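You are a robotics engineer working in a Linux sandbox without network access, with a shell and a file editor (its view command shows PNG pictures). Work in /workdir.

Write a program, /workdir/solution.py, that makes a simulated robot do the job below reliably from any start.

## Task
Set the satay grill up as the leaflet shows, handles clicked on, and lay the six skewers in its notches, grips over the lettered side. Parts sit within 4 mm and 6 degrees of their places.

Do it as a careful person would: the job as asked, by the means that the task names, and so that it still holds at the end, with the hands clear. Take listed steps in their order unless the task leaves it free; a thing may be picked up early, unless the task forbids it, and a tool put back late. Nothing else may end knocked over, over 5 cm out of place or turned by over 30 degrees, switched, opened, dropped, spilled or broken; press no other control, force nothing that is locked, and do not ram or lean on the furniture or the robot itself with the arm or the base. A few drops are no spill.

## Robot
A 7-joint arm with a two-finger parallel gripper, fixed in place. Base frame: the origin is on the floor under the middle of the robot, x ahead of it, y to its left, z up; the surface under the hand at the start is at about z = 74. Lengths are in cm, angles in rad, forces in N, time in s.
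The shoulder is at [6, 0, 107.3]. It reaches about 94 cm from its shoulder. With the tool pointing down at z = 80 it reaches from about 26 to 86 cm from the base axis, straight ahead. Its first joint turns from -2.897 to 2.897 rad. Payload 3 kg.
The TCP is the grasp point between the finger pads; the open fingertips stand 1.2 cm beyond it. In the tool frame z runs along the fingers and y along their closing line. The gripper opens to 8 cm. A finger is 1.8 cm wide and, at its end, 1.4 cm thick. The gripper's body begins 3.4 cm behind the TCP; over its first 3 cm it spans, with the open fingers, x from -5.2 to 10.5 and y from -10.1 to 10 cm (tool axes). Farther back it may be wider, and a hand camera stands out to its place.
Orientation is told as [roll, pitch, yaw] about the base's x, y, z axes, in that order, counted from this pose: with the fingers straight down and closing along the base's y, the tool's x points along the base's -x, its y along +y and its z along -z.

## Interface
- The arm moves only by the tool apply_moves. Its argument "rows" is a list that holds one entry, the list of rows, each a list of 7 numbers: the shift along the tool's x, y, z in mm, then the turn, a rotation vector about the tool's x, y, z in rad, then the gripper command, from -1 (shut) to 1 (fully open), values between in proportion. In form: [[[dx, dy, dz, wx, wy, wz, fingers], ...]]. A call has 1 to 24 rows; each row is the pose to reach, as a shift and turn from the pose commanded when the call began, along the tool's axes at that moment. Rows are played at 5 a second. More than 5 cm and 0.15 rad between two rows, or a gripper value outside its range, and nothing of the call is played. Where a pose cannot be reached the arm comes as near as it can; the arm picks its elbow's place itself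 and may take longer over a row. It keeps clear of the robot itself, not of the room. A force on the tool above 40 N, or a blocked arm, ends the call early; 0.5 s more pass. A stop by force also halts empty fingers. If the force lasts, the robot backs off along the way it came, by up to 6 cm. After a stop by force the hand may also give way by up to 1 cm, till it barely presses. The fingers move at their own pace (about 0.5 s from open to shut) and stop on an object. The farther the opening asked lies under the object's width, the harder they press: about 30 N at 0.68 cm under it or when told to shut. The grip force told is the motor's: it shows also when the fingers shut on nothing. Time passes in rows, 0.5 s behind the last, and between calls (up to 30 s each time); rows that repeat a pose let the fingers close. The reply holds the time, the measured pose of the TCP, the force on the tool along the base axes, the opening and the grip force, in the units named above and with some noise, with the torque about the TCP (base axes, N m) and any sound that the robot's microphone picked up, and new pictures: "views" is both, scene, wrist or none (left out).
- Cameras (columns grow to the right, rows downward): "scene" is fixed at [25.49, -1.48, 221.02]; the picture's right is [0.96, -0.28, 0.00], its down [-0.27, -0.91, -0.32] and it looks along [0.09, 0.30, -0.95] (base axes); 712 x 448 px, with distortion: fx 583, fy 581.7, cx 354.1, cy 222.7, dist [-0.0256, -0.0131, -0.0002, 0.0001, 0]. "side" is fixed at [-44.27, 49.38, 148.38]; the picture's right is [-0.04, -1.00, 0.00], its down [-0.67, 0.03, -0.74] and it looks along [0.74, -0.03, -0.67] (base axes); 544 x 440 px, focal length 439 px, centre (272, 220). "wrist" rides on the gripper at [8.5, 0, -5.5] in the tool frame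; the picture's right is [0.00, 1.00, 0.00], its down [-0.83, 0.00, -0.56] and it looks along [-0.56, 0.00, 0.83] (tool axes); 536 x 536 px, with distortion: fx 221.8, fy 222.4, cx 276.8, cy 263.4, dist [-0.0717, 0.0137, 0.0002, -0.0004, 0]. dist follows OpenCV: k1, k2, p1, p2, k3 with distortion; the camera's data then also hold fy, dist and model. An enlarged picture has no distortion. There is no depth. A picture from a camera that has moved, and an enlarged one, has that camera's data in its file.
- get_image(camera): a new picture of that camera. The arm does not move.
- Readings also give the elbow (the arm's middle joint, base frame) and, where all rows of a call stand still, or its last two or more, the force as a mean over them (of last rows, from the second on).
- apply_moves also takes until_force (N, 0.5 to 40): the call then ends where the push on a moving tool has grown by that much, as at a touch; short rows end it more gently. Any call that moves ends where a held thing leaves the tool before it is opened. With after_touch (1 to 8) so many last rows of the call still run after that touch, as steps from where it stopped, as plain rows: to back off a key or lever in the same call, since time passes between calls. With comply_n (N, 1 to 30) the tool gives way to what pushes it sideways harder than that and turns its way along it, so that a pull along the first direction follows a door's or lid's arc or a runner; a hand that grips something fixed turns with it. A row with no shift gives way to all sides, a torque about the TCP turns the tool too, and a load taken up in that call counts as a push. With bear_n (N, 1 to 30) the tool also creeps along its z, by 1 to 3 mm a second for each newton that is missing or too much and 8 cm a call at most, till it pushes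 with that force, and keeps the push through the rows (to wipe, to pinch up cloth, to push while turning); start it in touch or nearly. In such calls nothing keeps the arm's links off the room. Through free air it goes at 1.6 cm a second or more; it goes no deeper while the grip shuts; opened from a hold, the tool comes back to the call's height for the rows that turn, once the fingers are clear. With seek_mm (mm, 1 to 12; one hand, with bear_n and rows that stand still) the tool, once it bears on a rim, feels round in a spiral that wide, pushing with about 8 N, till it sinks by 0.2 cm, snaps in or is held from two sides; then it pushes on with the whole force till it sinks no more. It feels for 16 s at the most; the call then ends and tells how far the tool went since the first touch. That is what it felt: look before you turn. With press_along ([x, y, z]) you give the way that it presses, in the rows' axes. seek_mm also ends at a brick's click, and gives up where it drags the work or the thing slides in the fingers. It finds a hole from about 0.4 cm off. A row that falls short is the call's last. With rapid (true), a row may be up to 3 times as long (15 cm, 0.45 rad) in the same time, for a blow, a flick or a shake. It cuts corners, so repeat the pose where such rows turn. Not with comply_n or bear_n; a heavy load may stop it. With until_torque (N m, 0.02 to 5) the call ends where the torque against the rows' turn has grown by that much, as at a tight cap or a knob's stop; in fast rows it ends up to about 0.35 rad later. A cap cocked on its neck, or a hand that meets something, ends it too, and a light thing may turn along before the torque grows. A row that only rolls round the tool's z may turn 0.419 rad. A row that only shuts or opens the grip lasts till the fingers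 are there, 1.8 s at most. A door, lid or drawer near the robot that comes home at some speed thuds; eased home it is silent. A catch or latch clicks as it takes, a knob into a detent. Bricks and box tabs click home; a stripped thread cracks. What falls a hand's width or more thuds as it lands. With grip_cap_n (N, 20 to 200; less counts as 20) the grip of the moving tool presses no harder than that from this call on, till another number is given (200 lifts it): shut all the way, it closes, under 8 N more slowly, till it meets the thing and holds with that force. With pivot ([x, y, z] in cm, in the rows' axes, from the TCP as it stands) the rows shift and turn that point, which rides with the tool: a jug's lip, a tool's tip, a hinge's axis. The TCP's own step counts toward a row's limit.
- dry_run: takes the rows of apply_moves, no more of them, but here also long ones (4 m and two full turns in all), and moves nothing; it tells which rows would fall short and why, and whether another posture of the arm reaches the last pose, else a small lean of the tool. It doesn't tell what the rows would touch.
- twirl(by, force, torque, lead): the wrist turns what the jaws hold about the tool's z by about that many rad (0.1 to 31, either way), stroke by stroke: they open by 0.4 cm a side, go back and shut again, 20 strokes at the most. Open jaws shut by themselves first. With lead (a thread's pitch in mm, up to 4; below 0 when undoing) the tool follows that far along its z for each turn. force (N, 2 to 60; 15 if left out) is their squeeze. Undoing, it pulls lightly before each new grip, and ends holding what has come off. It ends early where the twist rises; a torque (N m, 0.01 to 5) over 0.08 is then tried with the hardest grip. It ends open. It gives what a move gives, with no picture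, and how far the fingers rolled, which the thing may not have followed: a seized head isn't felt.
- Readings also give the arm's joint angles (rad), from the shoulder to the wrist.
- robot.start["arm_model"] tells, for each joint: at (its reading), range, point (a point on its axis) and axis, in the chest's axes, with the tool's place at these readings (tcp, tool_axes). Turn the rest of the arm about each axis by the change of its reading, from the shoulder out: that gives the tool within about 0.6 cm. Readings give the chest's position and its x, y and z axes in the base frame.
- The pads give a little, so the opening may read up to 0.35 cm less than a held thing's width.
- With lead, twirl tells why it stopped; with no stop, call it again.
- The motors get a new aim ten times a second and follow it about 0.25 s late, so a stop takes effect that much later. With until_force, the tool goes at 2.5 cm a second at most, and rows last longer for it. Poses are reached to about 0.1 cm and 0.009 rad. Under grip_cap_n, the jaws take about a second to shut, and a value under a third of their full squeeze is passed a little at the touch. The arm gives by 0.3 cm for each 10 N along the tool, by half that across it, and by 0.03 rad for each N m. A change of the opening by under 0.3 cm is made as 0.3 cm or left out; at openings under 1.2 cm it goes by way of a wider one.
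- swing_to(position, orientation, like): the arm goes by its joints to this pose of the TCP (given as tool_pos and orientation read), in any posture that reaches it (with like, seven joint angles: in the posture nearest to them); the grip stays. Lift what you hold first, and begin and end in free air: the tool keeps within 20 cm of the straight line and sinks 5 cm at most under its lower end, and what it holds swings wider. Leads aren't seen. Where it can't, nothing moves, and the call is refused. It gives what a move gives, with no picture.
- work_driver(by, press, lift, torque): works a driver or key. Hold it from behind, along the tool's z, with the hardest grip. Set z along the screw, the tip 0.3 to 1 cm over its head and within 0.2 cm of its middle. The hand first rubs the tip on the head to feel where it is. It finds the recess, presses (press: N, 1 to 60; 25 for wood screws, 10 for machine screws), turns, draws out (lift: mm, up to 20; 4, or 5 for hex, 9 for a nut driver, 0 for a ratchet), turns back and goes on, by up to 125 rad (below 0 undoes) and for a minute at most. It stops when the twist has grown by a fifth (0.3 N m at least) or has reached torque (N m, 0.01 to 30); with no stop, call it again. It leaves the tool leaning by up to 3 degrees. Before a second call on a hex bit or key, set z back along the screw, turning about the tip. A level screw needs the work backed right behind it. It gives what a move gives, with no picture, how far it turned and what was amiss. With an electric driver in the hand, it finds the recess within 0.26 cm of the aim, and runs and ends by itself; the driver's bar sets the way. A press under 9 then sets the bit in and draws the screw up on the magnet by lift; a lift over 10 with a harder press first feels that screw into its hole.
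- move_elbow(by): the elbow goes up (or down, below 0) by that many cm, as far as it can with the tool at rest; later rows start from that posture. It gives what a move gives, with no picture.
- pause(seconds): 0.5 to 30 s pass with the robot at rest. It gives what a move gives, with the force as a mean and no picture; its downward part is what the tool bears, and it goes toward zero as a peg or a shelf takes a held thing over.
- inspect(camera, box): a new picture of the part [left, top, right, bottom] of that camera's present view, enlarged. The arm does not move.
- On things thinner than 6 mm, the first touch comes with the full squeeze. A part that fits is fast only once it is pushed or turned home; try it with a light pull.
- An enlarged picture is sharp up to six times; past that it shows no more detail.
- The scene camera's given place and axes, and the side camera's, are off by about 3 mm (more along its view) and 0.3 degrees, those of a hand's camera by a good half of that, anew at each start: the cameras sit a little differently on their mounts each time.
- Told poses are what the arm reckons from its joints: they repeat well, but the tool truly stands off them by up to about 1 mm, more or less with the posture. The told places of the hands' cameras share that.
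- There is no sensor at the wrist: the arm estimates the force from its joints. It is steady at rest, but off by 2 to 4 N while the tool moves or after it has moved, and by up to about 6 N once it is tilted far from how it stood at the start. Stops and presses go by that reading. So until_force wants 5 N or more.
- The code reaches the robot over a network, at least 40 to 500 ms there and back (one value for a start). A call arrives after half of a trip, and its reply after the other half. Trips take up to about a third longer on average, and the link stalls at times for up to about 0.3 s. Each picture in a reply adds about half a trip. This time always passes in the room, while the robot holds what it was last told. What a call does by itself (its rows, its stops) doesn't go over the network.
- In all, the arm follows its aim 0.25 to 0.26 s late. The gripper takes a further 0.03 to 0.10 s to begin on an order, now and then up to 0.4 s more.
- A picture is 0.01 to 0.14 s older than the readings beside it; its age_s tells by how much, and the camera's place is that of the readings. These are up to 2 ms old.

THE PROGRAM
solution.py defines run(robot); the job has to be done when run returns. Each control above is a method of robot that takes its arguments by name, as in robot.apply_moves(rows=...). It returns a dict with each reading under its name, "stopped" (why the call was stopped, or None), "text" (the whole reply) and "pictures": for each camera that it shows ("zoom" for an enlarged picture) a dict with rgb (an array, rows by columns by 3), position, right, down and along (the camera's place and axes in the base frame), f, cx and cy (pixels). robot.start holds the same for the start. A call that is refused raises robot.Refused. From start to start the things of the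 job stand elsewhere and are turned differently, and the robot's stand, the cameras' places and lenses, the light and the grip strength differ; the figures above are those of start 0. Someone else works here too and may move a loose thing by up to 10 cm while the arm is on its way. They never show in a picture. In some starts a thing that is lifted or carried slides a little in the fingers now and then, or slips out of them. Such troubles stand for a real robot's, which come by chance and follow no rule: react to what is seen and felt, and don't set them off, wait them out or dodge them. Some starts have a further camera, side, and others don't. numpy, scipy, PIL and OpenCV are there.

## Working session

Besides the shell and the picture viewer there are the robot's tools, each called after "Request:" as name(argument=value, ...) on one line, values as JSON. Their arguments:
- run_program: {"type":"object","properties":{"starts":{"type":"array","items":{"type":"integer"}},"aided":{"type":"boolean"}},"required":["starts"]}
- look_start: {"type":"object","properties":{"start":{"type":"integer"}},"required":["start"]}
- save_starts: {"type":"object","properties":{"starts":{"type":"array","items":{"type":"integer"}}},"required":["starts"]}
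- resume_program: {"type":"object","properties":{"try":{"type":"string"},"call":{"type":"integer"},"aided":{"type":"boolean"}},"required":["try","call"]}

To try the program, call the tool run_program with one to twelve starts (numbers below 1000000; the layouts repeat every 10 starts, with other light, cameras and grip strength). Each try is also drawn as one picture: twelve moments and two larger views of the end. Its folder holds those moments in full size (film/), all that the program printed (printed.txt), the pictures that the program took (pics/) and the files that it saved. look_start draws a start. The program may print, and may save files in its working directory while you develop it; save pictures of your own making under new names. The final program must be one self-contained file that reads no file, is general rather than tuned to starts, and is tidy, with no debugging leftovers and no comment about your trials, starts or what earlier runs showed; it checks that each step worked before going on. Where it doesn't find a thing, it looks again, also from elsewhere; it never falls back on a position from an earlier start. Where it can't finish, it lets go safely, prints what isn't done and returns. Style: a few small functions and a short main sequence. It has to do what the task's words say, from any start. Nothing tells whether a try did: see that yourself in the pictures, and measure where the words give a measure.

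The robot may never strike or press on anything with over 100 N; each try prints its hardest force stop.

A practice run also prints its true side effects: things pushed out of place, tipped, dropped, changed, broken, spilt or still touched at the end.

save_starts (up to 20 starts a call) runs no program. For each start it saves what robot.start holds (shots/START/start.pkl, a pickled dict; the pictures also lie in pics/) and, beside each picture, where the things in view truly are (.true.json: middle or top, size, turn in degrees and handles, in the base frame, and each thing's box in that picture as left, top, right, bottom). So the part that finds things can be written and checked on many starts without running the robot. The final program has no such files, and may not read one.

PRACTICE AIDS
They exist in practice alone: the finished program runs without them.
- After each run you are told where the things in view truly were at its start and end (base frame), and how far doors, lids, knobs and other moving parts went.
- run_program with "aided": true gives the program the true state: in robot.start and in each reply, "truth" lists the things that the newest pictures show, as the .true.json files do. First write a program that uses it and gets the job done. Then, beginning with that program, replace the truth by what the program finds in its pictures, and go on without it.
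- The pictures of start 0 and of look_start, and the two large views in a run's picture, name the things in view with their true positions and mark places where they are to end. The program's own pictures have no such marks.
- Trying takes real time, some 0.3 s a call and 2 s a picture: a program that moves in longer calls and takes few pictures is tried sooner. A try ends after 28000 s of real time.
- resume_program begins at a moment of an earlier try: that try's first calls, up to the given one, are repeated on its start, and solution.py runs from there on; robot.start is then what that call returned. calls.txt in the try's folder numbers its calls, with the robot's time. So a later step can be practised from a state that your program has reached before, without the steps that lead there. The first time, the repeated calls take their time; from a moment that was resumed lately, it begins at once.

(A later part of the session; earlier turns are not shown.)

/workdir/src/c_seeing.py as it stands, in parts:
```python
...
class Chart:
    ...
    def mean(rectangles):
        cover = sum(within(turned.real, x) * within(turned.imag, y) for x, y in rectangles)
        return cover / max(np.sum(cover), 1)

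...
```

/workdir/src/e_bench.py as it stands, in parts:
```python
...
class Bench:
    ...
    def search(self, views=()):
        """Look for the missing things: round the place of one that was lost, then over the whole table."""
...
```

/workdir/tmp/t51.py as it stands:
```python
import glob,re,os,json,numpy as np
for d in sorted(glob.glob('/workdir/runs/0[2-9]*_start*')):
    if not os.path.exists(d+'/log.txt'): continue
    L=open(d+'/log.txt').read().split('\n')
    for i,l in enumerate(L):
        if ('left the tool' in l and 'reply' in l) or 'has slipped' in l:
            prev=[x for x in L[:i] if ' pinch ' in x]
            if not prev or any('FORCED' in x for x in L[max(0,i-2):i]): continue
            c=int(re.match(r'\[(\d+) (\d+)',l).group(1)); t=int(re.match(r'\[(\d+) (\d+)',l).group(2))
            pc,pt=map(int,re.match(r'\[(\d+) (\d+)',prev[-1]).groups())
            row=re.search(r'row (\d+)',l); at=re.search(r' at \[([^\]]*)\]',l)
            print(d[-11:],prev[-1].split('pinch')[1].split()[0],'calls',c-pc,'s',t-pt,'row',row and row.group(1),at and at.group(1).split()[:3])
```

View /workdir/tmp/a.png

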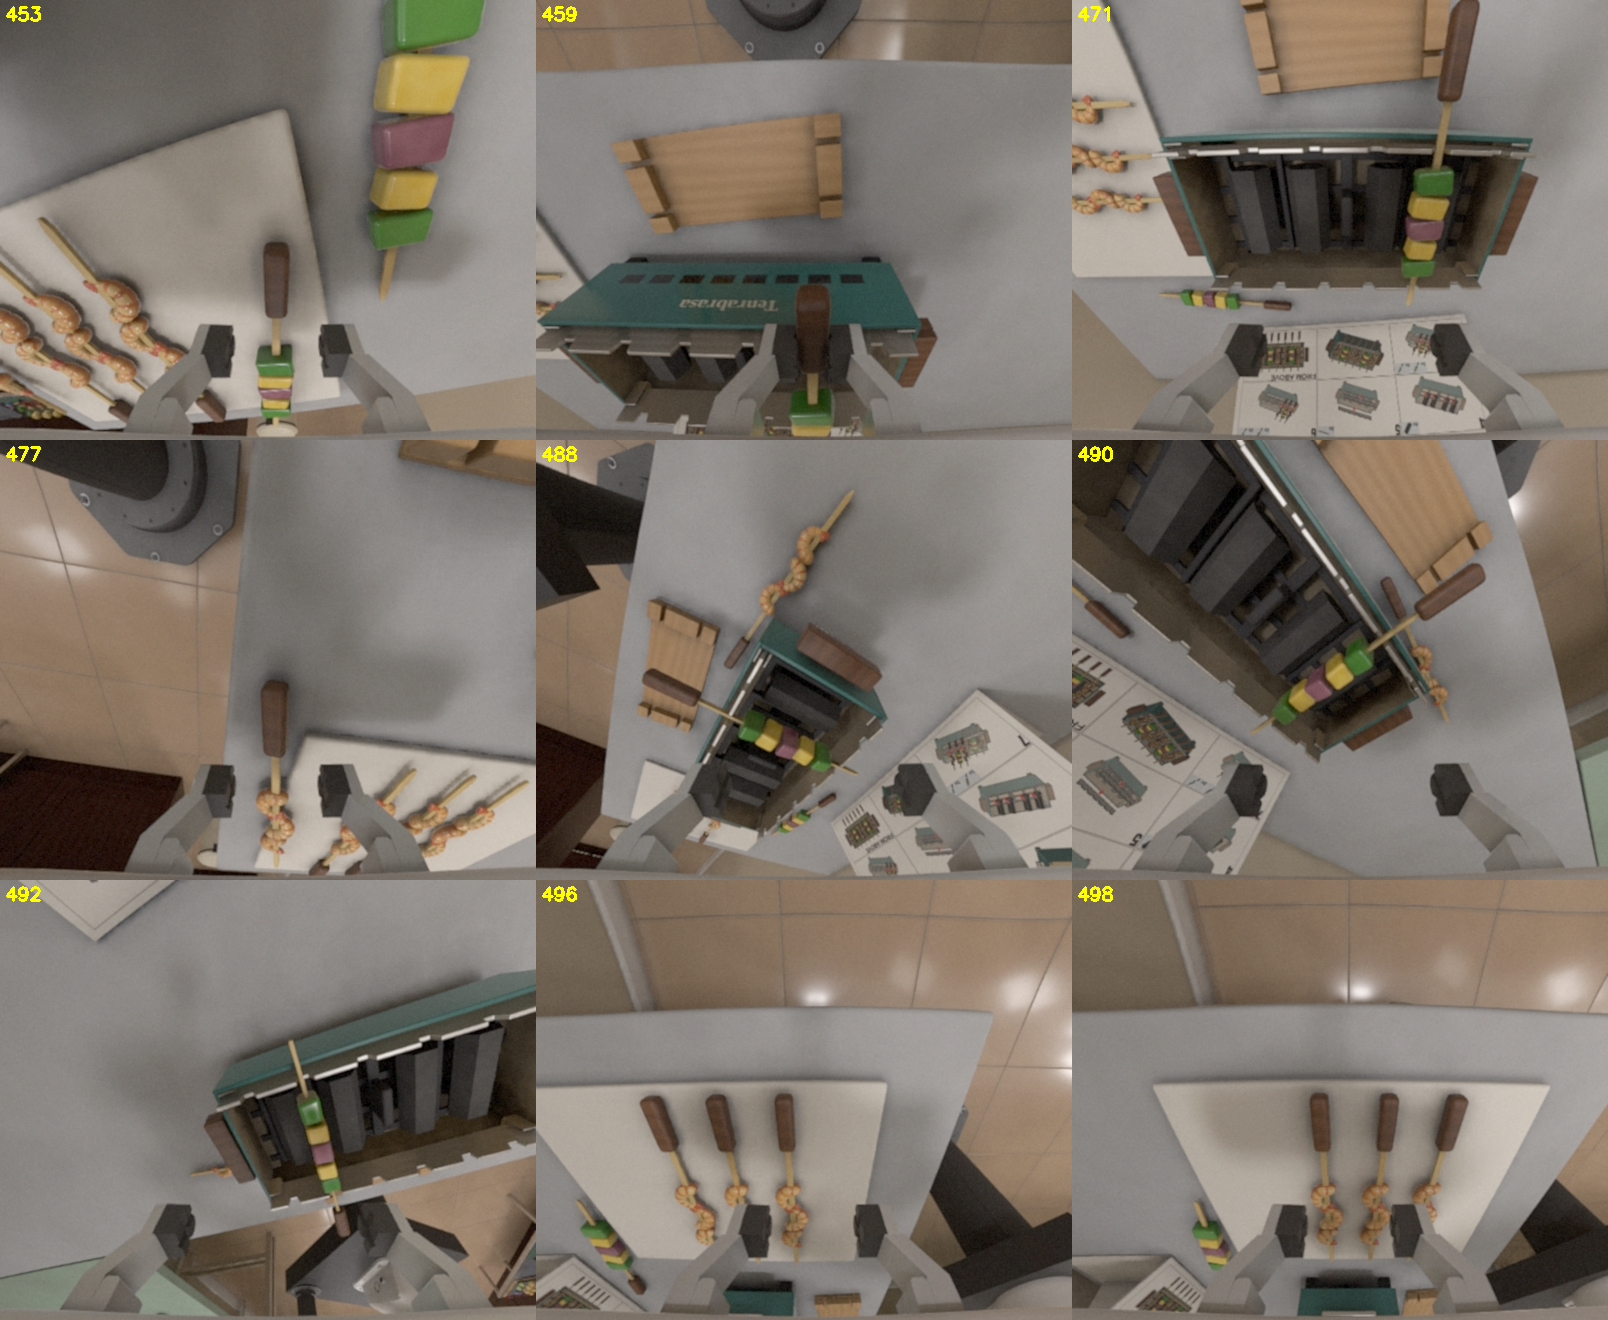

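```bash
cd /workdir; head -3 runs/061_start200/calls.txt; awk '$1>=431 && $1<=445' runs/061_start200/calls.txt; cp solution.py old/final_v1.py; cat > solution.py <<'E'
import numpy as np
def run(robot):
    s = robot.start
    print(s['text'][:900])
    for cam in ('wrist', 'side', 'scene'):
        try:
            r = robot.get_image(camera=cam)
        except robot.Refused:
            continue
        for t in r.get('truth', []):
            if 'skewer' in t['name']: print(cam, {k: v for k, v in t.items() if k != 'box'})
E
```

```text
1 0.2 s get_image
2 0.9 s get_image
3 3.2 s apply_moves
431 713.0 s get_image
432 714.6 s apply_moves
433 714.8 s get_image
434 715.9 s apply_moves
435 716.9 s apply_moves
436 717.8 s apply_moves
437 718.7 s apply_moves
438 720.4 s apply_moves
439 722.0 s apply_moves
440 723.4 s apply_moves
441 727.2 s apply_moves
442 729.1 s apply_moves
443 731.7 s apply_moves
444 732.0 s get_image
445 736.6 s apply_moves
```

Request:
resume_program(try="061_start200", call=440, aided=true)

```text
start 200: the program ran to its end; ended at 725 s after 3 calls; force stops 0; side effects: sg skewer0 is still touched; picture: runs/062_start200/film.png
truly, at the start (base frame, cm): grill firebox middle [39.8, 41.1, 79.1], turned -46.0 degrees; fire grate middle [20.2, 57.0, 76.2], turned 46.0 degrees; charcoal log middle [9.3, 65.1, 75.7], turned 103.0 degrees; charcoal log middle [36.2, 80.6, 75.7], turned 87.0 degrees; charcoal log middle [12.3, 75.1, 75.7], turned -147.0 degrees; charcoal log middle [23.5, 80.1, 75.7], turned 25.0 degrees; notched rail middle [27.5, 29.0, 76.3], turned -41.0 degrees; notched rail middle [30.3, 32.3, 76.3], turned -41.0 degrees; shrimp skewer middle [47.5, 7.2, 75.4], turned -123.0 degrees; vegetable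 skewer middle [72.4, 19.7, 75.6], turned -150.0 degrees; shrimp skewer middle [56.6, 9.7, 75.5], turned 45.0 degrees; shrimp skewer middle [60.2, 13.3, 75.5], turned 45.0 degrees; vegetable skewer middle [67.7, 38.6, 74.8], turned -143.0 degrees; shrimp skewer middle [63.8, 16.9, 75.5], turned 45.0 degrees; grill handle middle [-5.2, 65.8, 75.2], turned -88.0 degrees; grill handle middle [3.4, 53.8, 75.2], turned 150.0 degrees
truly, at the end (base frame, cm): grill firebox middle [39.8, 41.1, 79.1], turned -46.0 degrees; fire grate middle [39.9, 41.1, 80.4], turned -46.0 degrees; charcoal log middle [33.4, 47.8, 80.5], turned -46.0 degrees; charcoal log middle [42.5, 38.3, 80.5], turned 135.0 degrees; charcoal log middle [46.3, 34.4, 80.5], turned 134.0 degrees; charcoal log middle [37.1, 43.8, 80.5], turned -46.0 degrees; notched rail middle [35.4, 36.6, 84.0], turned 134.0 degrees; notched rail middle [44.4, 45.4, 84.0], turned 134.0 degrees; shrimp skewer middle [47.4, 7.1, 78.2], turned -124.0 degrees; vegetable skewer middle [33.4, 44.2, 85.0], turned -46.0 degrees; shrimp skewer middle [57.9, 11.5, 75.5], turned 45.0 degrees; shrimp skewer middle [61.5, 15.1, 75.5], turned 45.0 degrees; vegetable skewer middle [67.7, 38.6, 74.8], turned -143.0 degrees; shrimp skewer middle [65.1, 18.7, 75.5], turned 45.0 degrees; grill handle middle [28.4, 52.8, 81.7], turned -45.0 degrees; grill handle middle [51.2, 29.4, 81.7], turned -45.0 degrees
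7.4, 7.2, 78.2], 'size': [3.5, 23.2, 1.4], 'yaw': -124.0, 'tilt': 7, 'foot_top_z': [76.0, 80.4]}
wrist {'name': 'vegetable skewer', 'centre': [33.4, 44.2, 85.0], 'size': [2.8, 23.2, 1.7], 'yaw': -46.0, 'tilt': 0, 'foot_top_z': [84.2, 85.9]}
wrist {'name': 'shrimp skewer', 'centre': [57.9, 11.5, 75.5], 'size': [3.5, 23.2, 1.4], 'yaw': 45.0, 'tilt': 0, 'foot_top_z': [74.8, 76.2]}
wrist {'name': 'shrimp skewer', 'centre': [61.5, 15.1, 75.5], 'size': [3.5, 23.2, 1.4], 'yaw': 45.0, 'tilt': 0, 'foot_top_z': [74.8, 76.2]}
wrist {'name': 'vegetable skewer', 'centre': [67.7, 38.6, 74.8], 'size': [2.8, 23.2, 1.7], 'yaw': -143.0, 'tilt': 0, 'foot_top_z': [74.0, 75.7]}
wrist {'name': 'shrimp skewer', 'centre': [65.1, 18.7, 75.5], 'size': [3.5, 23.2, 1.4], 'yaw': 45.0, 'tilt': 0, 'foot_top_z': [74.8, 76.2]}
side {'name': 'shrimp skewer', 'centre': [47.4, 7.1, 78.2], 'size': [3.5, 23.2, 1.4], 'yaw': -124.0, 'tilt': 7, 'foot_top_z': [76.0, 80.4]}
side {'name': 'vegetable skewer', 'centre': [33.4, 44.2, 85.0], 'size': [2.8, 23.2, 1.7], 'yaw': -46.0, 'tilt': 0, 'foot_top_z': [84.2, 85.9]}
side {'name': 'shrimp skewer', 'centre': [57.9, 11.5, 75.5], 'size': [3.5, 23.2, 1.4], 'yaw': 45.0, 'tilt': 0, 'foot_top_z': [74.8, 76.2]}
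side {'name': 'shrimp skewer', 'centre': [61.5, 15.1, 75.5], 'size': [3.5, 23.2, 1.4], 'yaw': 45.0, 'tilt': 0, 'foot_top_z': [74.8, 76.2]}
side {'name': 'vegetable skewer', 'centre': [67.7, 38.6, 74.8], 'size': [2.8, 23.2, 1.7], 'yaw': -143.0, 'tilt': 0, 'foot_top_z': [74.0, 75.7]}
side {'name': 'shrimp skewer', 'centre': [65.1, 18.7, 75.5], 'size': [3.5, 23.2, 1.4], 'yaw': 45.0, 'tilt': 0, 'foot_top_z': [74.8, 76.2]}
scene {'name': 'shrimp skewer', 'centre': [47.4, 7.1, 78.2], 'size': [3.5, 23.2, 1.4], 'yaw': -124.0, 'tilt': 7, 'foot_top_z': [76.0, 80.4]}
scene {'name': 'vegetable skewer', 'centre': [33.4, 44.2, 85.0], 'size': [2.8, 23.2, 1.7], 'yaw': -46.0, 'tilt': 0, 'foot_top_z': [84.2, 85.9]}
scene {'name': 'shrimp skewer', 'centre': [57.9, 11.5, 75.5], 'size': [3.5, 23.2, 1.4], 'yaw': 45.0, 'tilt': 0, 'foot_top_z': [74.8, 76.2]}
scene {'name': 'shrimp skewer', 'centre': [61.5, 15.1, 75.5], 'size': [3.5, 23.2, 1.4], 'yaw': 45.0, 'tilt': 0, 'foot_top_z': [74.8, 76.2]}
scene {'name': 'vegetable skewer', 'centre': [67.7, 38.6, 74.8], 'size': [2.8, 23.2, 1.7], 'yaw': -143.0, 'tilt': 0, 'foot_top_z': [74.0, 75.7]}
scene {'name': 'shrimp skewer', 'centre': [65.1, 18.7, 75.5], 'size': [3.5, 23.2, 1.4], 'yaw': 45.0, 'tilt': 0, 'foot_top_z': [74.8, 76.2]}
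```

Request:
resume_program(try="061_start200", call=441, aided=true)

```text
start 200: the program ran to its end; ended at 728 s after 3 calls; force stops 0; side effects: sg skewer0 broken; picture: runs/063_start200/film.png
truly, at the start (base frame, cm): grill firebox middle [39.8, 41.1, 79.1], turned -46.0 degrees; fire grate middle [20.2, 57.0, 76.2], turned 46.0 degrees; charcoal log middle [9.3, 65.1, 75.7], turned 103.0 degrees; charcoal log middle [36.2, 80.6, 75.7], turned 87.0 degrees; charcoal log middle [12.3, 75.1, 75.7], turned -147.0 degrees; charcoal log middle [23.5, 80.1, 75.7], turned 25.0 degrees; notched rail middle [27.5, 29.0, 76.3], turned -41.0 degrees; notched rail middle [30.3, 32.3, 76.3], turned -41.0 degrees; shrimp skewer middle [47.5, 7.2, 75.4], turned -123.0 degrees; vegetable skewer middle [72.4, 19.7, 75.6], turned -150.0 degrees; shrimp skewer middle [56.6, 9.7, 75.5], turned 45.0 degrees; shrimp skewer middle [60.2, 13.3, 75.5], turned 45.0 degrees; vegetable skewer middle [67.7, 38.6, 74.8], turned -143.0 degrees; shrimp skewer middle [63.8, 16.9, 75.5], turned 45.0 degrees; grill handle middle [-5.2, 65.8, 75.2], turned -88.0 degrees; grill handle middle [3.4, 53.8, 75.2], turned 150.0 degrees
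truly, at the end (base frame, cm): grill firebox middle [39.8, 41.1, 79.1], turned -46.0 degrees; fire grate middle [39.9, 41.1, 80.4], turned -46.0 degrees; charcoal log middle [33.4, 47.8, 80.5], turned -46.0 degrees; charcoal log middle [42.5, 38.3, 80.5], turned 135.0 degrees; charcoal log middle [46.3, 34.4, 80.5], turned 134.0 degrees; charcoal log middle [37.1, 43.8, 80.5], turned -46.0 degrees; notched rail middle [35.2, 36.8, 84.0], turned 134.0 degrees; notched rail middle [44.2, 45.6, 84.0], turned 134.0 degrees; shrimp skewer middle [22.3, 47.5, 74.7], turned -143.0 degrees; vegetable skewer middle [33.0, 44.4, 85.2], turned 128.0 degrees; shrimp skewer middle [57.9, 11.5, 75.5], turned 45.0 degrees; shrimp skewer middle [61.5, 15.1, 75.5], turned 45.0 degrees; vegetable skewer middle [67.7, 38.6, 74.8], turned -143.0 degrees; shrimp skewer middle [65.1, 18.7, 75.5], turned 45.0 degrees; grill handle middle [28.4, 52.8, 81.7], turned -45.0 degrees; grill handle middle [51.2, 29.4, 81.7], turned -45.0 degrees
76.3], 'size': [3.5, 23.2, 1.4], 'yaw': -145.0, 'tilt': 109, 'foot_top_z': [73.6, 79.1]}
wrist {'name': 'vegetable skewer', 'centre': [33.0, 44.4, 85.2], 'size': [2.8, 23.2, 1.7], 'yaw': 84.0, 'tilt': 90, 'foot_top_z': [83.8, 86.6]}
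wrist {'name': 'shrimp skewer', 'centre': [57.9, 11.5, 75.5], 'size': [3.5, 23.2, 1.4], 'yaw': 45.0, 'tilt': 0, 'foot_top_z': [74.8, 76.2]}
wrist {'name': 'shrimp skewer', 'centre': [61.5, 15.1, 75.5], 'size': [3.5, 23.2, 1.4], 'yaw': 45.0, 'tilt': 0, 'foot_top_z': [74.8, 76.2]}
wrist {'name': 'vegetable skewer', 'centre': [67.7, 38.6, 74.8], 'size': [2.8, 23.2, 1.7], 'yaw': -143.0, 'tilt': 0, 'foot_top_z': [74.0, 75.7]}
wrist {'name': 'shrimp skewer', 'centre': [65.1, 18.7, 75.5], 'size': [3.5, 23.2, 1.4], 'yaw': 45.0, 'tilt': 0, 'foot_top_z': [74.8, 76.2]}
side {'name': 'shrimp skewer', 'centre': [22.3, 47.5, 74.7], 'size': [3.5, 23.2, 1.4], 'yaw': -143.0, 'tilt': 180, 'foot_top_z': [74.0, 75.4]}
side {'name': 'vegetable skewer', 'centre': [33.0, 44.4, 85.2], 'size': [2.8, 23.2, 1.7], 'yaw': 128.0, 'tilt': 90, 'foot_top_z': [83.8, 86.6]}
side {'name': 'shrimp skewer', 'centre': [57.9, 11.5, 75.5], 'size': [3.5, 23.2, 1.4], 'yaw': 45.0, 'tilt': 0, 'foot_top_z': [74.8, 76.2]}
side {'name': 'shrimp skewer', 'centre': [61.5, 15.1, 75.5], 'size': [3.5, 23.2, 1.4], 'yaw': 45.0, 'tilt': 0, 'foot_top_z': [74.8, 76.2]}
side {'name': 'vegetable skewer', 'centre': [67.7, 38.6, 74.8], 'size': [2.8, 23.2, 1.7], 'yaw': -143.0, 'tilt': 0, 'foot_top_z': [74.0, 75.7]}
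side {'name': 'shrimp skewer', 'centre': [65.1, 18.7, 75.5], 'size': [3.5, 23.2, 1.4], 'yaw': 45.0, 'tilt': 0, 'foot_top_z': [74.8, 76.2]}
scene {'name': 'shrimp skewer', 'centre': [22.3, 47.5, 74.7], 'size': [3.5, 23.2, 1.4], 'yaw': -143.0, 'tilt': 180, 'foot_top_z': [74.0, 75.4]}
scene {'name': 'vegetable skewer', 'centre': [33.0, 44.4, 85.2], 'size': [2.8, 23.2, 1.7], 'yaw': 128.0, 'tilt': 90, 'foot_top_z': [83.8, 86.6]}
scene {'name': 'shrimp skewer', 'centre': [57.9, 11.5, 75.5], 'size': [3.5, 23.2, 1.4], 'yaw': 45.0, 'tilt': 0, 'foot_top_z': [74.8, 76.2]}
scene {'name': 'shrimp skewer', 'centre': [61.5, 15.1, 75.5], 'size': [3.5, 23.2, 1.4], 'yaw': 45.0, 'tilt': 0, 'foot_top_z': [74.8, 76.2]}
scene {'name': 'vegetable skewer', 'centre': [67.7, 38.6, 74.8], 'size': [2.8, 23.2, 1.7], 'yaw': -143.0, 'tilt': 0, 'foot_top_z': [74.0, 75.7]}
scene {'name': 'shrimp skewer', 'centre': [65.1, 18.7, 75.5], 'size': [3.5, 23.2, 1.4], 'yaw': 45.0, 'tilt': 0, 'foot_top_z': [74.8, 76.2]}
```

```bash
cd /workdir; head -14 runs/062_start200/printed.txt | cut -c1-220; grep -m1 shrimp runs/062_start200/printed.txt;  head -14 runs/063_start200/printed.txt | cut -c1-220; ls runs/062_start200/pics runs/063_start200/pics; python - <<'E'
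import cv2,numpy as np,glob
ims=[]
for r in ('062','063'):
    for f in sorted(glob.glob(f'/workdir/runs/{r}_start200/pics/*_wrist.png'))[-1:]+sorted(glob.glob(f'/workdir/runs/{r}_start200/pics/*_side.png'))[-1:]:
        ims.append(cv2.imread(f)[:440,:536])
cv2.imwrite('/workdir/tmp/a.png',np.vstack([np.hstack(ims[:2]),np.hstack(ims[2:])]))
E
```

```text
time: 723.4
tool_pos: [40.23, 11.99, 80.3]
orientation: [-0.007, -0.049, -0.586]
force: [-0.7, 1.2, -2.8]
wrist_torque: [-0.02, -0.24, -0.1]
opening: 1.28
finger_force: 11.9
joint angles: [0.597, 0.15, -0.244, 2.836, -0.052, 0.136, 0.995]
elbow: [17.6, 5.38, 137.41]
joints allow a turn about the tool's z of: [1.92, -5.411]
chest position: [0.01, 0.01, 107.3]
chest axes: [[1.0, 0.0, 0.0], [0.0, 1.0, 0.0], [0.0, 0.0, 1.0]]
wrist {'name': 'shrimp skewer', 'centre': [47.4, 7.2, 78.2], 'size': [3.5, 23.2, 1.4], 'yaw': -124.0, 'tilt': 7, 'foot_top_z': [76.0, 80.4]}
wrist {'name': 'vegetable skewer', 'centre': [33.4, 44.2, 85.0], 'size': [2.8, 23.2, 1.7], 'yaw': -46.0, 'tilt': 0, 'foot_top_z': [84.2, 85.9]}
wrist {'name': 'shrimp skewer', 'centre': [47.4, 7.2, 78.2], 'size': [3.5, 23.2, 1.4], 'yaw': -124.0, 'tilt': 7, 'foot_top_z': [76.0, 80.4]}
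time: 727.2
tool_pos: [24.13, 41.52, 88.81]
orientation: [-0.002, -0.003, 0.773]
force: [0.2, 0.1, -0.8]
wrist_torque: [0.04, -0.2, 0.16]
opening: 1.07
finger_force: 0.0
joint angles: [1.023, 0.052, 0.136, 2.559, -0.019, 0.527, 0.4]
elbow: [10.2, 8.98, 138.41]
joints allow a turn about the tool's z of: [1.571, -4.014]
chest position: [0.02, 0.01, 107.3]
chest axes: [[1.0, 0.0001, 0.0], [-0.0001, 1.0, 0.0], [0.0, 0.0, 1.0]]
stopped in row 15: the held thing left the tool; the commanded pose is now the measured one
wrist {'name': 'shrimp skewer', 'centre': [21.4, 47.0, 76.3], 'size': [3.5, 23.2, 1.4], 'yaw': -145.0, 'tilt': 109, 'foot_top_z': [73.6, 79.1]}
runs/062_start200/pics:
486_wrist.json
486_wrist.png
487_side.json
487_side.png
488_scene.json
488_scene.png

runs/063_start200/pics:
488_wrist.json
488_wrist.png
489_side.json
489_side.png
490_scene.json
490_scene.png
```

View /workdir/tmp/a.png

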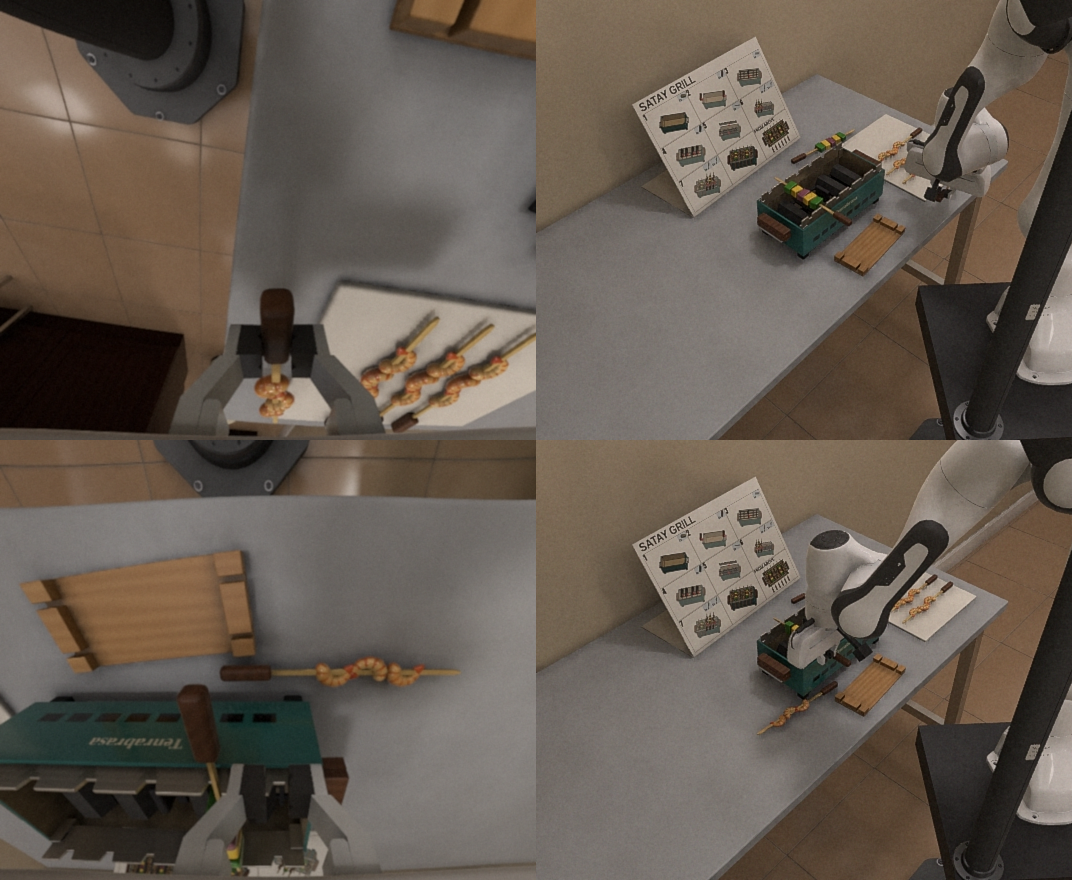

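```bash
cd /workdir; cat > tmp/t63.py <<'E'
import glob,re,collections,numpy as np
d=collections.defaultdict(list)
for f in sorted(glob.glob('runs/0[3-9]*_start*/log.txt')):
    if int(f.split('/')[1][:3]) not in (39,40,50,57,60): continue
    force=None
    for l in open(f):
        m=re.search(r'pinch ([a-z ]+) \S+ (\S+) (\S+)',l)
        if m: force=(m.group(2),m.group(3)); k=0
        m=re.search(r'^\[(\d+).*load \[[^]]*\] s=([\d.]+) n=(\d+)(?: err=\[([^]]*)\])?(?: tilt=(\d+))? ([a-z ]+) moved \[([^]]*)\]',l)
        if m:
            mv=[float(x) for x in m.group(7).split()]
            d[m.group(6).split()[-1]].append((k,mv[0],mv[4],float(m.group(5) or 0),float(m.group(2)),f.split('/')[1],m.group(1),force)); k+=1
for kind,v in d.items():
    first=np.array([r[1:5] for r in v if r[0]==0])
    print(kind,len(first),'|dx|',np.round(np.percentile(np.abs(first[:,0]),[50,90,95,99,100]),2),'pitch',np.round(np.percentile(first[:,1],[0,1,5,50,90,95,99,100]),1))
for r in sorted(d['skewer'],key=lambda r:-abs(r[2]))[:22]: print(r)
E
python tmp/t63.py; python tmp/t51.py 2>&1 | tail -50 | cut -c1-170
```

```text
handle 124 |dx| [0.03 0.08 0.11 0.14 0.37] pitch [-0.6 -0.5 -0.1 -0.   0.   0.1  0.1  4.7]
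grate 59 |dx| [0.04 0.08 0.1  0.26 0.43] pitch [-7.2 -3.3 -0.1  0.   0.1  0.1  0.5  0.9]
log 237 |dx| [0.03 0.08 0.1  0.13 0.25] pitch [-0.2 -0.1 -0.   0.   0.1  0.1  4.9  6.8]
rail 120 |dx| [0.01 0.02 0.02 0.03 0.03] pitch [-0. -0. -0.  0.  0.  0.  0.  0.]
skewer 352 |dx| [0.02 0.06 0.08 0.26 0.54] pitch [-6.5 -5.3 -0.1 -0.   0.1  0.1  0.1  0.2]
(0, 0.2, -6.5, 8.0, 0.75, '039_start84', '303', ('1.270', '12.600'))
(0, 0.41, -6.13, 4.0, 0.75, '060_start144', '356', ('1.260', '14.600'))
(0, 0.31, -5.92, 6.0, 0.74, '057_start114', '340', ('1.250', '14.800'))
(0, 0.3, -5.85, 3.0, 0.75, '040_start94', '334', ('1.300', '9.800'))
(0, 0.23, -4.74, 1.0, 0.74, '040_start103', '448', ('1.270', '11.700'))
(0, 0.54, -4.49, 1.0, 0.73, '050_start106', '451', ('1.290', '15.300'))
(0, 0.05, -4.27, 2.0, 0.86, '039_start85', '305', ('1.330', '11.900'))
(1, 0.21, -4.19, 0.0, 0.8, '039_start98', '469', ('1.240', '17.000'))
(0, 0.08, -3.99, 2.0, 0.8, '050_start105', '345', ('1.320', '10.600'))
(1, 0.31, -3.86, 2.0, 0.73, '039_start81', '361', ('1.270', '13.100'))
(1, 0.19, -3.6, 2.0, 0.7, '050_start111', '383', ('1.270', '12.400'))
(0, 0.03, -2.76, 2.0, 0.82, '057_start120', '344', ('1.310', '7.900'))
(0, 0.03, -1.47, 4.0, 0.57, '060_start146', '386', ('1.290', '9.400'))
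(0, -0.09, -0.24, 2.0, 0.62, '040_start96', '367', ('1.290', '10.000'))
(0, 0.13, 0.21, 3.0, 0.89, '060_start142', '404', ('1.320', '12.600'))
(0, 0.09, 0.19, 0.0, 0.52, '050_start110', '352', ('1.300', '12.000'))
(0, -0.07, -0.18, 2.0, 0.65, '039_start86', '358', ('1.300', '10.200'))
(1, -0.05, -0.16, 3.0, 0.61, '040_start101', '367', ('1.270', '11.100'))
(2, 0.08, 0.16, 1.0, 0.81, '040_start103', '453', ('1.270', '11.700'))
(2, -0.08, -0.16, 0.0, 0.86, '040_start91', '433', ('1.270', '16.300'))
(2, -0.06, -0.16, 0.0, 0.82, '050_start108', '390', ('1.290', '10.500'))
(2, 0.06, 0.16, 1.0, 0.67, '050_start112', '527', ('1.300', '12.600'))
027_start48 grate calls 1 s 2 row 4 ['57.92', '41.72', '84.1']
027_start48 rail calls 2 s 3 row 5 ['49.2', '32.57', '88.08']
027_start72 log calls 1 s 2 row 3 ['2.43', '53.98', '81.46']
027_start72 vegetable calls 1 s 1 row 3 ['81.05', '5.33', '80.63']
027_start72 vegetable calls 1 s 1 row 4 ['69.6', '33.95', '82.36']
034_start48 fallen calls 9 s 9 row 5 ['44.73', '35.89', '77.91']
037_start48 fallen calls 1 s 1 row 4 ['49.03', '39.2', '81.36']
037_start48 fallen calls 2 s 4 row 4 ['42.4', '36.11', '82.63']
038_start48 fallen calls 3 s 4 row 1 ['44.58', '35.86', '80.9']
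039_start80 handle calls 1 s 2 row 3 ['-5.21', '65.74', '81.38']
039_start80 log calls 2 s 3 row 5 ['29.36', '64.83', '81.64']
039_start82 vegetable calls 1 s 2 row 4 ['69.89', '34.05', '83.61']
039_start86 log calls 2 s 5 row 11 ['25.55', '57.65', '86.51']
039_start88 log calls 2 s 4 row 11 ['58.61', '35.62', '88.23']
039_start88 log calls 2 s 4 row 10 ['64.74', '32.9', '88.11']
039_start88 shrimp calls 1 s 1 row 3 ['56.09', '-26.54', '80.3']
40_start101 shrimp calls 2 s 5 row 11 ['62.7', '16.9', '88.68']
040_start92 grate calls 1 s 2 row 3 ['28.11', '53.91', '83.45']
040_start92 log calls 1 s 1 row 3 ['61.83', '45.25', '81.96']
040_start92 rail calls 1 s 1 row 3 ['20.47', '36.99', '83.14']
040_start94 log calls 2 s 3 row 11 ['41.84', '46.32', '82.32']
040_start95 handle calls 2 s 2 row 1 ['18.15', '43.84', '81.46']
040_start99 shrimp calls 1 s 1 row 3 ['53.02', '-0.22', '80.37']
045_start25 handle calls 3 s 8 row 4 ['9.26', '56.16', '81.37']
045_start26 handle calls 1 s 1 row 3 ['2.59', '55.13', '81.4']
045_start28 handle calls 2 s 2 row 1 ['53.28', '62.69', '81.52']
045_start28 handle calls 3 s 4 row 2 ['53.55', '61.13', '81.51']
046_start21 handle calls 1 s 1 row 3 ['19.07', '50.26', '81.4']
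046_start25 handle calls 2 s 3 row 1 ['18.36', '43.81', '82.05']
046_start25 handle calls 1 s 2 row 3 ['17.32', '44.49', '81.38']
50_start104 shrimp calls 1 s 1 row 3 ['54.99', '-8.16', '81.16']
50_start106 log calls 1 s 1 row 3 ['-6.02', '62.33', '81.53']
50_start108 log calls 1 s 1 row 3 ['65.24', '48.56', '81.48']
50_start112 log calls 1 s 1 row 3 ['36.72', '72.01', '81.59']
050_start95 shrimp calls 2 s 5 row 13 ['56.58', '21.01', '88.85']
050_start95 shrimp calls 2 s 4 row 6 ['51.54', '25.41', '89.79']
050_start95 shrimp calls 2 s 3 row 7 ['44.62', '28.45', '88.79']
57_start114 log calls 2 s 3 row 5 ['27.48', '52.85', '81.48']
57_start116 log calls 1 s 1 row 3 ['33.94', '72.25', '81.4']
057_start95 grate calls 1 s 1 row 5 ['31.52', '60.88', '85.45']
058_start21 rail calls 1 s 1 row 3 ['30.02', '36.73', '82.53']
59_start132 shrimp calls 1 s 1 row 3 ['77.02', '2.11', '80.32']
59_start137 handle calls 1 s 1 row 3 ['2.28', '64.47', '81.49']
60_start142 vegetable calls 1 s 2 row 3 ['81.08', '5.43', '80.4']
60_start142 shrimp calls 1 s 2 row 3 ['68.72', '-3.69', '80.43']
60_start144 log calls 1 s 1 row 3 ['29.16', '50.19', '81.47']
60_start146 log calls 2 s 3 row 6 ['29.08', '66.34', '82.32']
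60_start148 log calls 1 s 1 row 3 ['66.15', '48.84', '81.24']
60_start148 shrimp calls 2 s 3 row 6 ['53.78', '-15.56', '88.41']
60_start150 log calls 2 s 4 row 10 ['27.84', '53.65', '88.19']
```

```bash
cd /workdir; cat > tmp/t64.py <<'E'
import glob,re,collections,numpy as np
rows=[]
for f in sorted(glob.glob('runs/0[3-9]*_start*/log.txt')):
    if int(f.split('/')[1][:3]) not in (39,40,50,57,60): continue
    force=None
    for l in open(f):
        m=re.search(r'pinch ([a-z ]+) \S+ (\S+) (\S+)',l)
        if m: force=(float(m.group(2)),float(m.group(3))); k=0
        m=re.search(r'PLAN [a-z]+ skewer \[([^]]*)\] grip \[([^]]*)\]',l)
        if m: grip=[float(x) for x in m.group(2).split()]; src=[float(x) for x in m.group(1).split()]
        m=re.search(r'^\[(\d+).*load \[([^]]*)\] s=([\d.]+) n=(\d+)(?: err=\[([^]]*)\])?(?: tilt=(\d+))? [a-z]+ skewer moved \[([^]]*)\]',l)
        if m:
            if k==0 and m.group(5):
                mv=[float(x) for x in m.group(7).split()]; e=[float(x) for x in m.group(5).split()]; t=float(m.group(6) or 0)
                rows.append((min(t,180-t),e[2],e[0],mv[4],float(m.group(3)),*force,grip[0],grip[4],src[4],int(f.split('/')[1].split('start')[1]),int(m.group(1))))
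            k+=1
r=np.array(rows); np.set_printoptions(suppress=True,linewidth=150)
print(len(r),'tilt pct',np.percentile(r[:,0],[25,50,75,90,95,99,100]),'ez',np.percentile(r[:,1],[0,5,25,50,75,90,95,99,100]))
print('tilt ez ex fitpitch s open force gx gpitch srcpitch start call'); print(r[np.argsort(-r[:,0])[:24]])
for lo,hi in((0,9),(9,11),(11,13),(13,15),(15,30)):
    s=r[(r[:,6]>=lo)&(r[:,6]<hi)]; print(lo,hi,len(s),s[:,0].mean().round(2),s[:,1].mean().round(2))
E
python tmp/t64.py
```

```text
352 tilt pct [0.   0.   1.   3.   5.   6.49 8.  ] ez [-0.4  -0.2   0.    0.1   0.2   0.49  0.7   0.9   3.1 ]
tilt ez ex fitpitch s open force gx gpitch srcpitch start call
[[  8.     1.1    0.2    0.04   0.6    1.28  12.9  -10.2    0.    -0.47 112.   396.  ]
 [  8.     0.3   -0.1   -6.5    0.75   1.27  12.6  -11.     0.     1.4   84.   303.  ]
 [  7.     0.8    0.2   -0.02   0.89   1.33  10.1  -10.2   15.    -0.05  82.   511.  ]
 [  7.    -0.4   -0.4   -0.06   0.52   1.29   9.3  -11.     0.     1.84 124.   342.  ]
 [  6.     0.5   -0.1   -5.92   0.74   1.25  14.8  -11.     0.     1.3  114.   340.  ]
 [  6.     0.7    0.3    0.12   0.68   1.3   10.8  -11.     0.     0.65 111.   454.  ]
 [  6.     0.7    0.1   -0.04   0.94   1.3   15.5  -10.2   15.    -0.33 104.   302.  ]
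 [  5.     0.7    0.1    0.1    0.53   1.26  15.8  -11.     0.    -0.11  92.   461.  ]
 [  5.     1.     0.    -0.08   0.42   1.29  13.7  -11.     0.    -0.57  99.   373.  ]
 [  5.     0.7    0.1    0.     0.94   1.32  14.9  -10.2   30.    -0.42 112.   449.  ]
 [  5.     0.7    0.1   -0.02   0.63   1.29  13.1  -11.     0.    -0.01 113.   440.  ]
 [  5.     0.9   -0.1   -0.1    0.54   1.27  12.9  -11.     0.    -0.41 113.   341.  ]
 [  5.     0.6   -0.6   -0.03   0.67   1.33  11.3  -10.2  -15.    -0.59 108.   451.  ]
 [  5.     0.9    0.1    0.     0.68   1.3   11.8  -11.     0.     0.08  86.   492.  ]
 [  5.     0.8    0.1   -0.03   0.69   1.28  16.1  -11.     0.     0.24 144.   440.  ]
 [  5.     0.8    0.    -0.04   0.63   1.32   9.8  -11.     0.     0.15  89.   333.  ]
 [  5.     0.7    0.2   -0.05   0.63   1.3   15.   -11.     0.     0.09 148.   387.  ]
 [  5.     0.7   -0.4    0.     0.55   1.3   17.4  -11.     0.     0.1  151.   340.  ]
 [  5.     0.7    0.3    0.1    0.65   1.29  12.7  -11.     0.     0.32  84.   387.  ]
 [  5.     0.8    0.2   -0.07   0.79   1.33  12.   -11.     0.    -0.1   80.   359.  ]
 [  4.     0.5    0.2   -6.13   0.75   1.26  14.6  -11.     0.     1.03 144.   356.  ]
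 [  4.    -0.2   -0.3   -0.03   0.51   1.27  13.9  -12.6    0.     0.44 151.   381.  ]
 [  4.     0.7    0.2    0.01   0.83   1.29  18.3  -11.     0.     0.08 150.   371.  ]
 [  4.     0.6    0.1   -0.11   0.82   1.33  12.3  -11.     0.    -0.44 148.   361.  ]]
0 9 15 0.87 0.02
9 11 73 0.93 0.11
11 13 127 0.99 0.15
13 15 63 0.9 0.08
15 30 74 1.03 0.13
```

```bash
cd /workdir; sed -n 60,140p tmp/dev.py; grep PLAN runs/060_start140/log.txt | tail -3
```

```text
def true_poses(tr):
    out=[]
    for t in tr:
        n=t['name']; x,y,z=t['centre']; a=t['yaw']*DEG
        if 'firebox' in n: out.append((FIREBOX,pose(x,y,74,a)))
        elif 'grate' in n: out.append((GRATE,pose(x,y,z-2.25,a+PI/2)))
        elif 'log' in n: out.append((LOG,pose(x,y,z-1.7,a+PI/2)))
        elif 'handle' in n: out.append((HANDLE,pose(x,y,z-1.2,a+PI/2)))
        elif 'rail' in n: out.append((RAIL,pose(x,y,z-1.8,a)))
        elif 'skewer' in n: out.append((SHRIMP if 'shrimp' in n else VEGETABLE,pose(x,y,z,a+PI/2)@pose(2.4)))
    r=[T for k,T in out if k is RAIL]
    if len(r)==2: out.append((STAND,pose(*(r[0][:2,3]+r[1][:2,3])/2,74,heading(r[0]))))
    return out
exec(open('/workdir/tmp/devtail.py').read()); DEV['offline']=True
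import os
def rundir(name): return sorted(glob.glob(f'/workdir/runs/{name}' if '_' in str(name) else f'/workdir/runs/*_start{name}'))[-1]
def load_pic(f):
    d=json.load(open(f[:-4]+'.json')); d['rgb']=cv2.imread(f)[:,:,::-1].copy(); return d
class Looks:
    """views of a run by call number"""
    def __init__(s,name):
        s.dir=rundir(name); s.rows=[json.loads(l) for l in open(s.dir+'/looks.txt')]
        s.files=sorted((f for f in glob.glob(s.dir+'/pics/*.png') if not os.path.basename(f).startswith('000')),key=lambda f:int(os.path.basename(f).split('_')[0]))
        if not glob.glob(s.dir+'/pics/000*'): s.files=[f for f in s.files if os.path.basename(f).split('_')[0]!=os.path.basename(s.files[0]).split('_')[0]]
        s.truths=dict(json.loads(l) for l in open(s.dir+'/truths.txt')) if os.path.exists(s.dir+'/truths.txt') else {}
        s.cams={'wrist':Camera(),'scene':Camera()}; s.calls=[r[0] for r in s.rows]
        for r in s.rows: s.cams[r[1]].mount=np.array(r[5])
        for c in s.calls[:12]: s[c]
        if os.path.exists(s.dir+'/truth.json'): DEV['truth']=json.load(open(s.dir+'/truth.json'))
    def __getitem__(s,call):
        i=s.calls.index(call); r=s.rows[i]
        v=View(load_pic(s.files[i]),s.cams[r[1]],[(hand_shape(round(r[2],1)),np.array(r[3]))]); v.name=r[1]; v.tool=np.array(r[3]); v.opening=r[2]; return v
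class FakeRobot:
    start=pickle.load(open('/workdir/shots/0/start.pkl','rb'))
def fake_bench(B):
    b=Bench(FakeRobot); b.missing=[]; b.box=Thing(FIREBOX,B); b.things=[b.box]; b.centre=B[:3,3].copy(); return b
def logged(name,key):
    import re
    for l in open(rundir(name)+'/log.txt'):
        if key in l:
            x,y,z,a,p,r=map(float,re.search(r'\[([^\]]*)\]',l.split(key)[1]).group(1).split()); yield int(l[1:].split()[0]),pose(x,y,z,a*DEG,p*DEG,r*DEG)
KINDS={k.name:k for k in (FIREBOX,LEAFLET,BOARD,STAND,GRATE,HANDLE,LOG,RAIL,FALLEN_RAIL,SHRIMP,VEGETABLE)}
def replay(L,call):
    """bench as it was at a look, with arm.look giving that picture"""
    r=L.rows[L.calls.index(call)]; st=r[6]; b=Bench(FakeRobot); v=L[call]
    b.things=[Thing(KINDS[n],np.array(P)) for n,P,h in st['things']]
    for t,(n,P,h) in zip(b.things,st['things']): t.holder=None if h is None else b.things[h]
    b.box=b.things[0]; b.centre=np.array(st['centre']); b.arm.cameras=L.cams
    if st['held'] is not None: b.held=b.things[st['held']]; b.grip=np.array(st['grip'])
    T=v.tool; b.arm.reply=dict(tool_pos=T[:3,3],orientation=Rotation.from_matrix((T@DOWN)[:3,:3]).as_euler('xyz'),opening=v.opening)
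    b.arm.look=lambda name='wrist': v
    b.table=[c[:2] for t in b.things for c in apply(t.pose,t.kind.shape.solids[0].corners)]
    DEV['truth']=L.truths.get(call,DEV['truth']); DEV['calls']=call
    return b,v
def drawfit(view,shape,T,others=(),gamma=0.6,scale=1):
    im=draw(view,[],scale=scale,gamma=gamma)
    P,_,_,_=shape.outline(T,view.eye,[*view.hidden,*others]); P=P[view.sees(P,6)]
    lever,off,st,px=edge_candidates(view,shape,T,0.15,others)
    s=ramp((st*(np.abs(off)<(1.2*px+0.04)[:,None])).max(axis=1),0.15,0.45)
    for (u,v),k in zip((view.project(P)+0.5)*scale-0.5,s): cv2.circle(im,(int(round(u*16)),int(round(v*16))),20,(0,int(255*k),int(255*(1-k))),-1,cv2.LINE_AA,4)
    return im
[422 630s] PLAN vegetable skewer [71.75 32.46 75.02 -52.49 -0.36 0.02] grip [-11. 0. 0.84 0. 15. 0.] 3.000 None
[448 660s] PLAN shrimp skewer [58.85 14.96 75.48 134.94 0.21 -0.01] grip [-11. 0. 0.65 0. 0. 0.] 3.000 None
[474 692s] PLAN shrimp skewer [62.52 18.52 75.52 135.14 -0.37 0.] grip [-11. 0. 0.65 0. 0. 0.] 3.000 None
```

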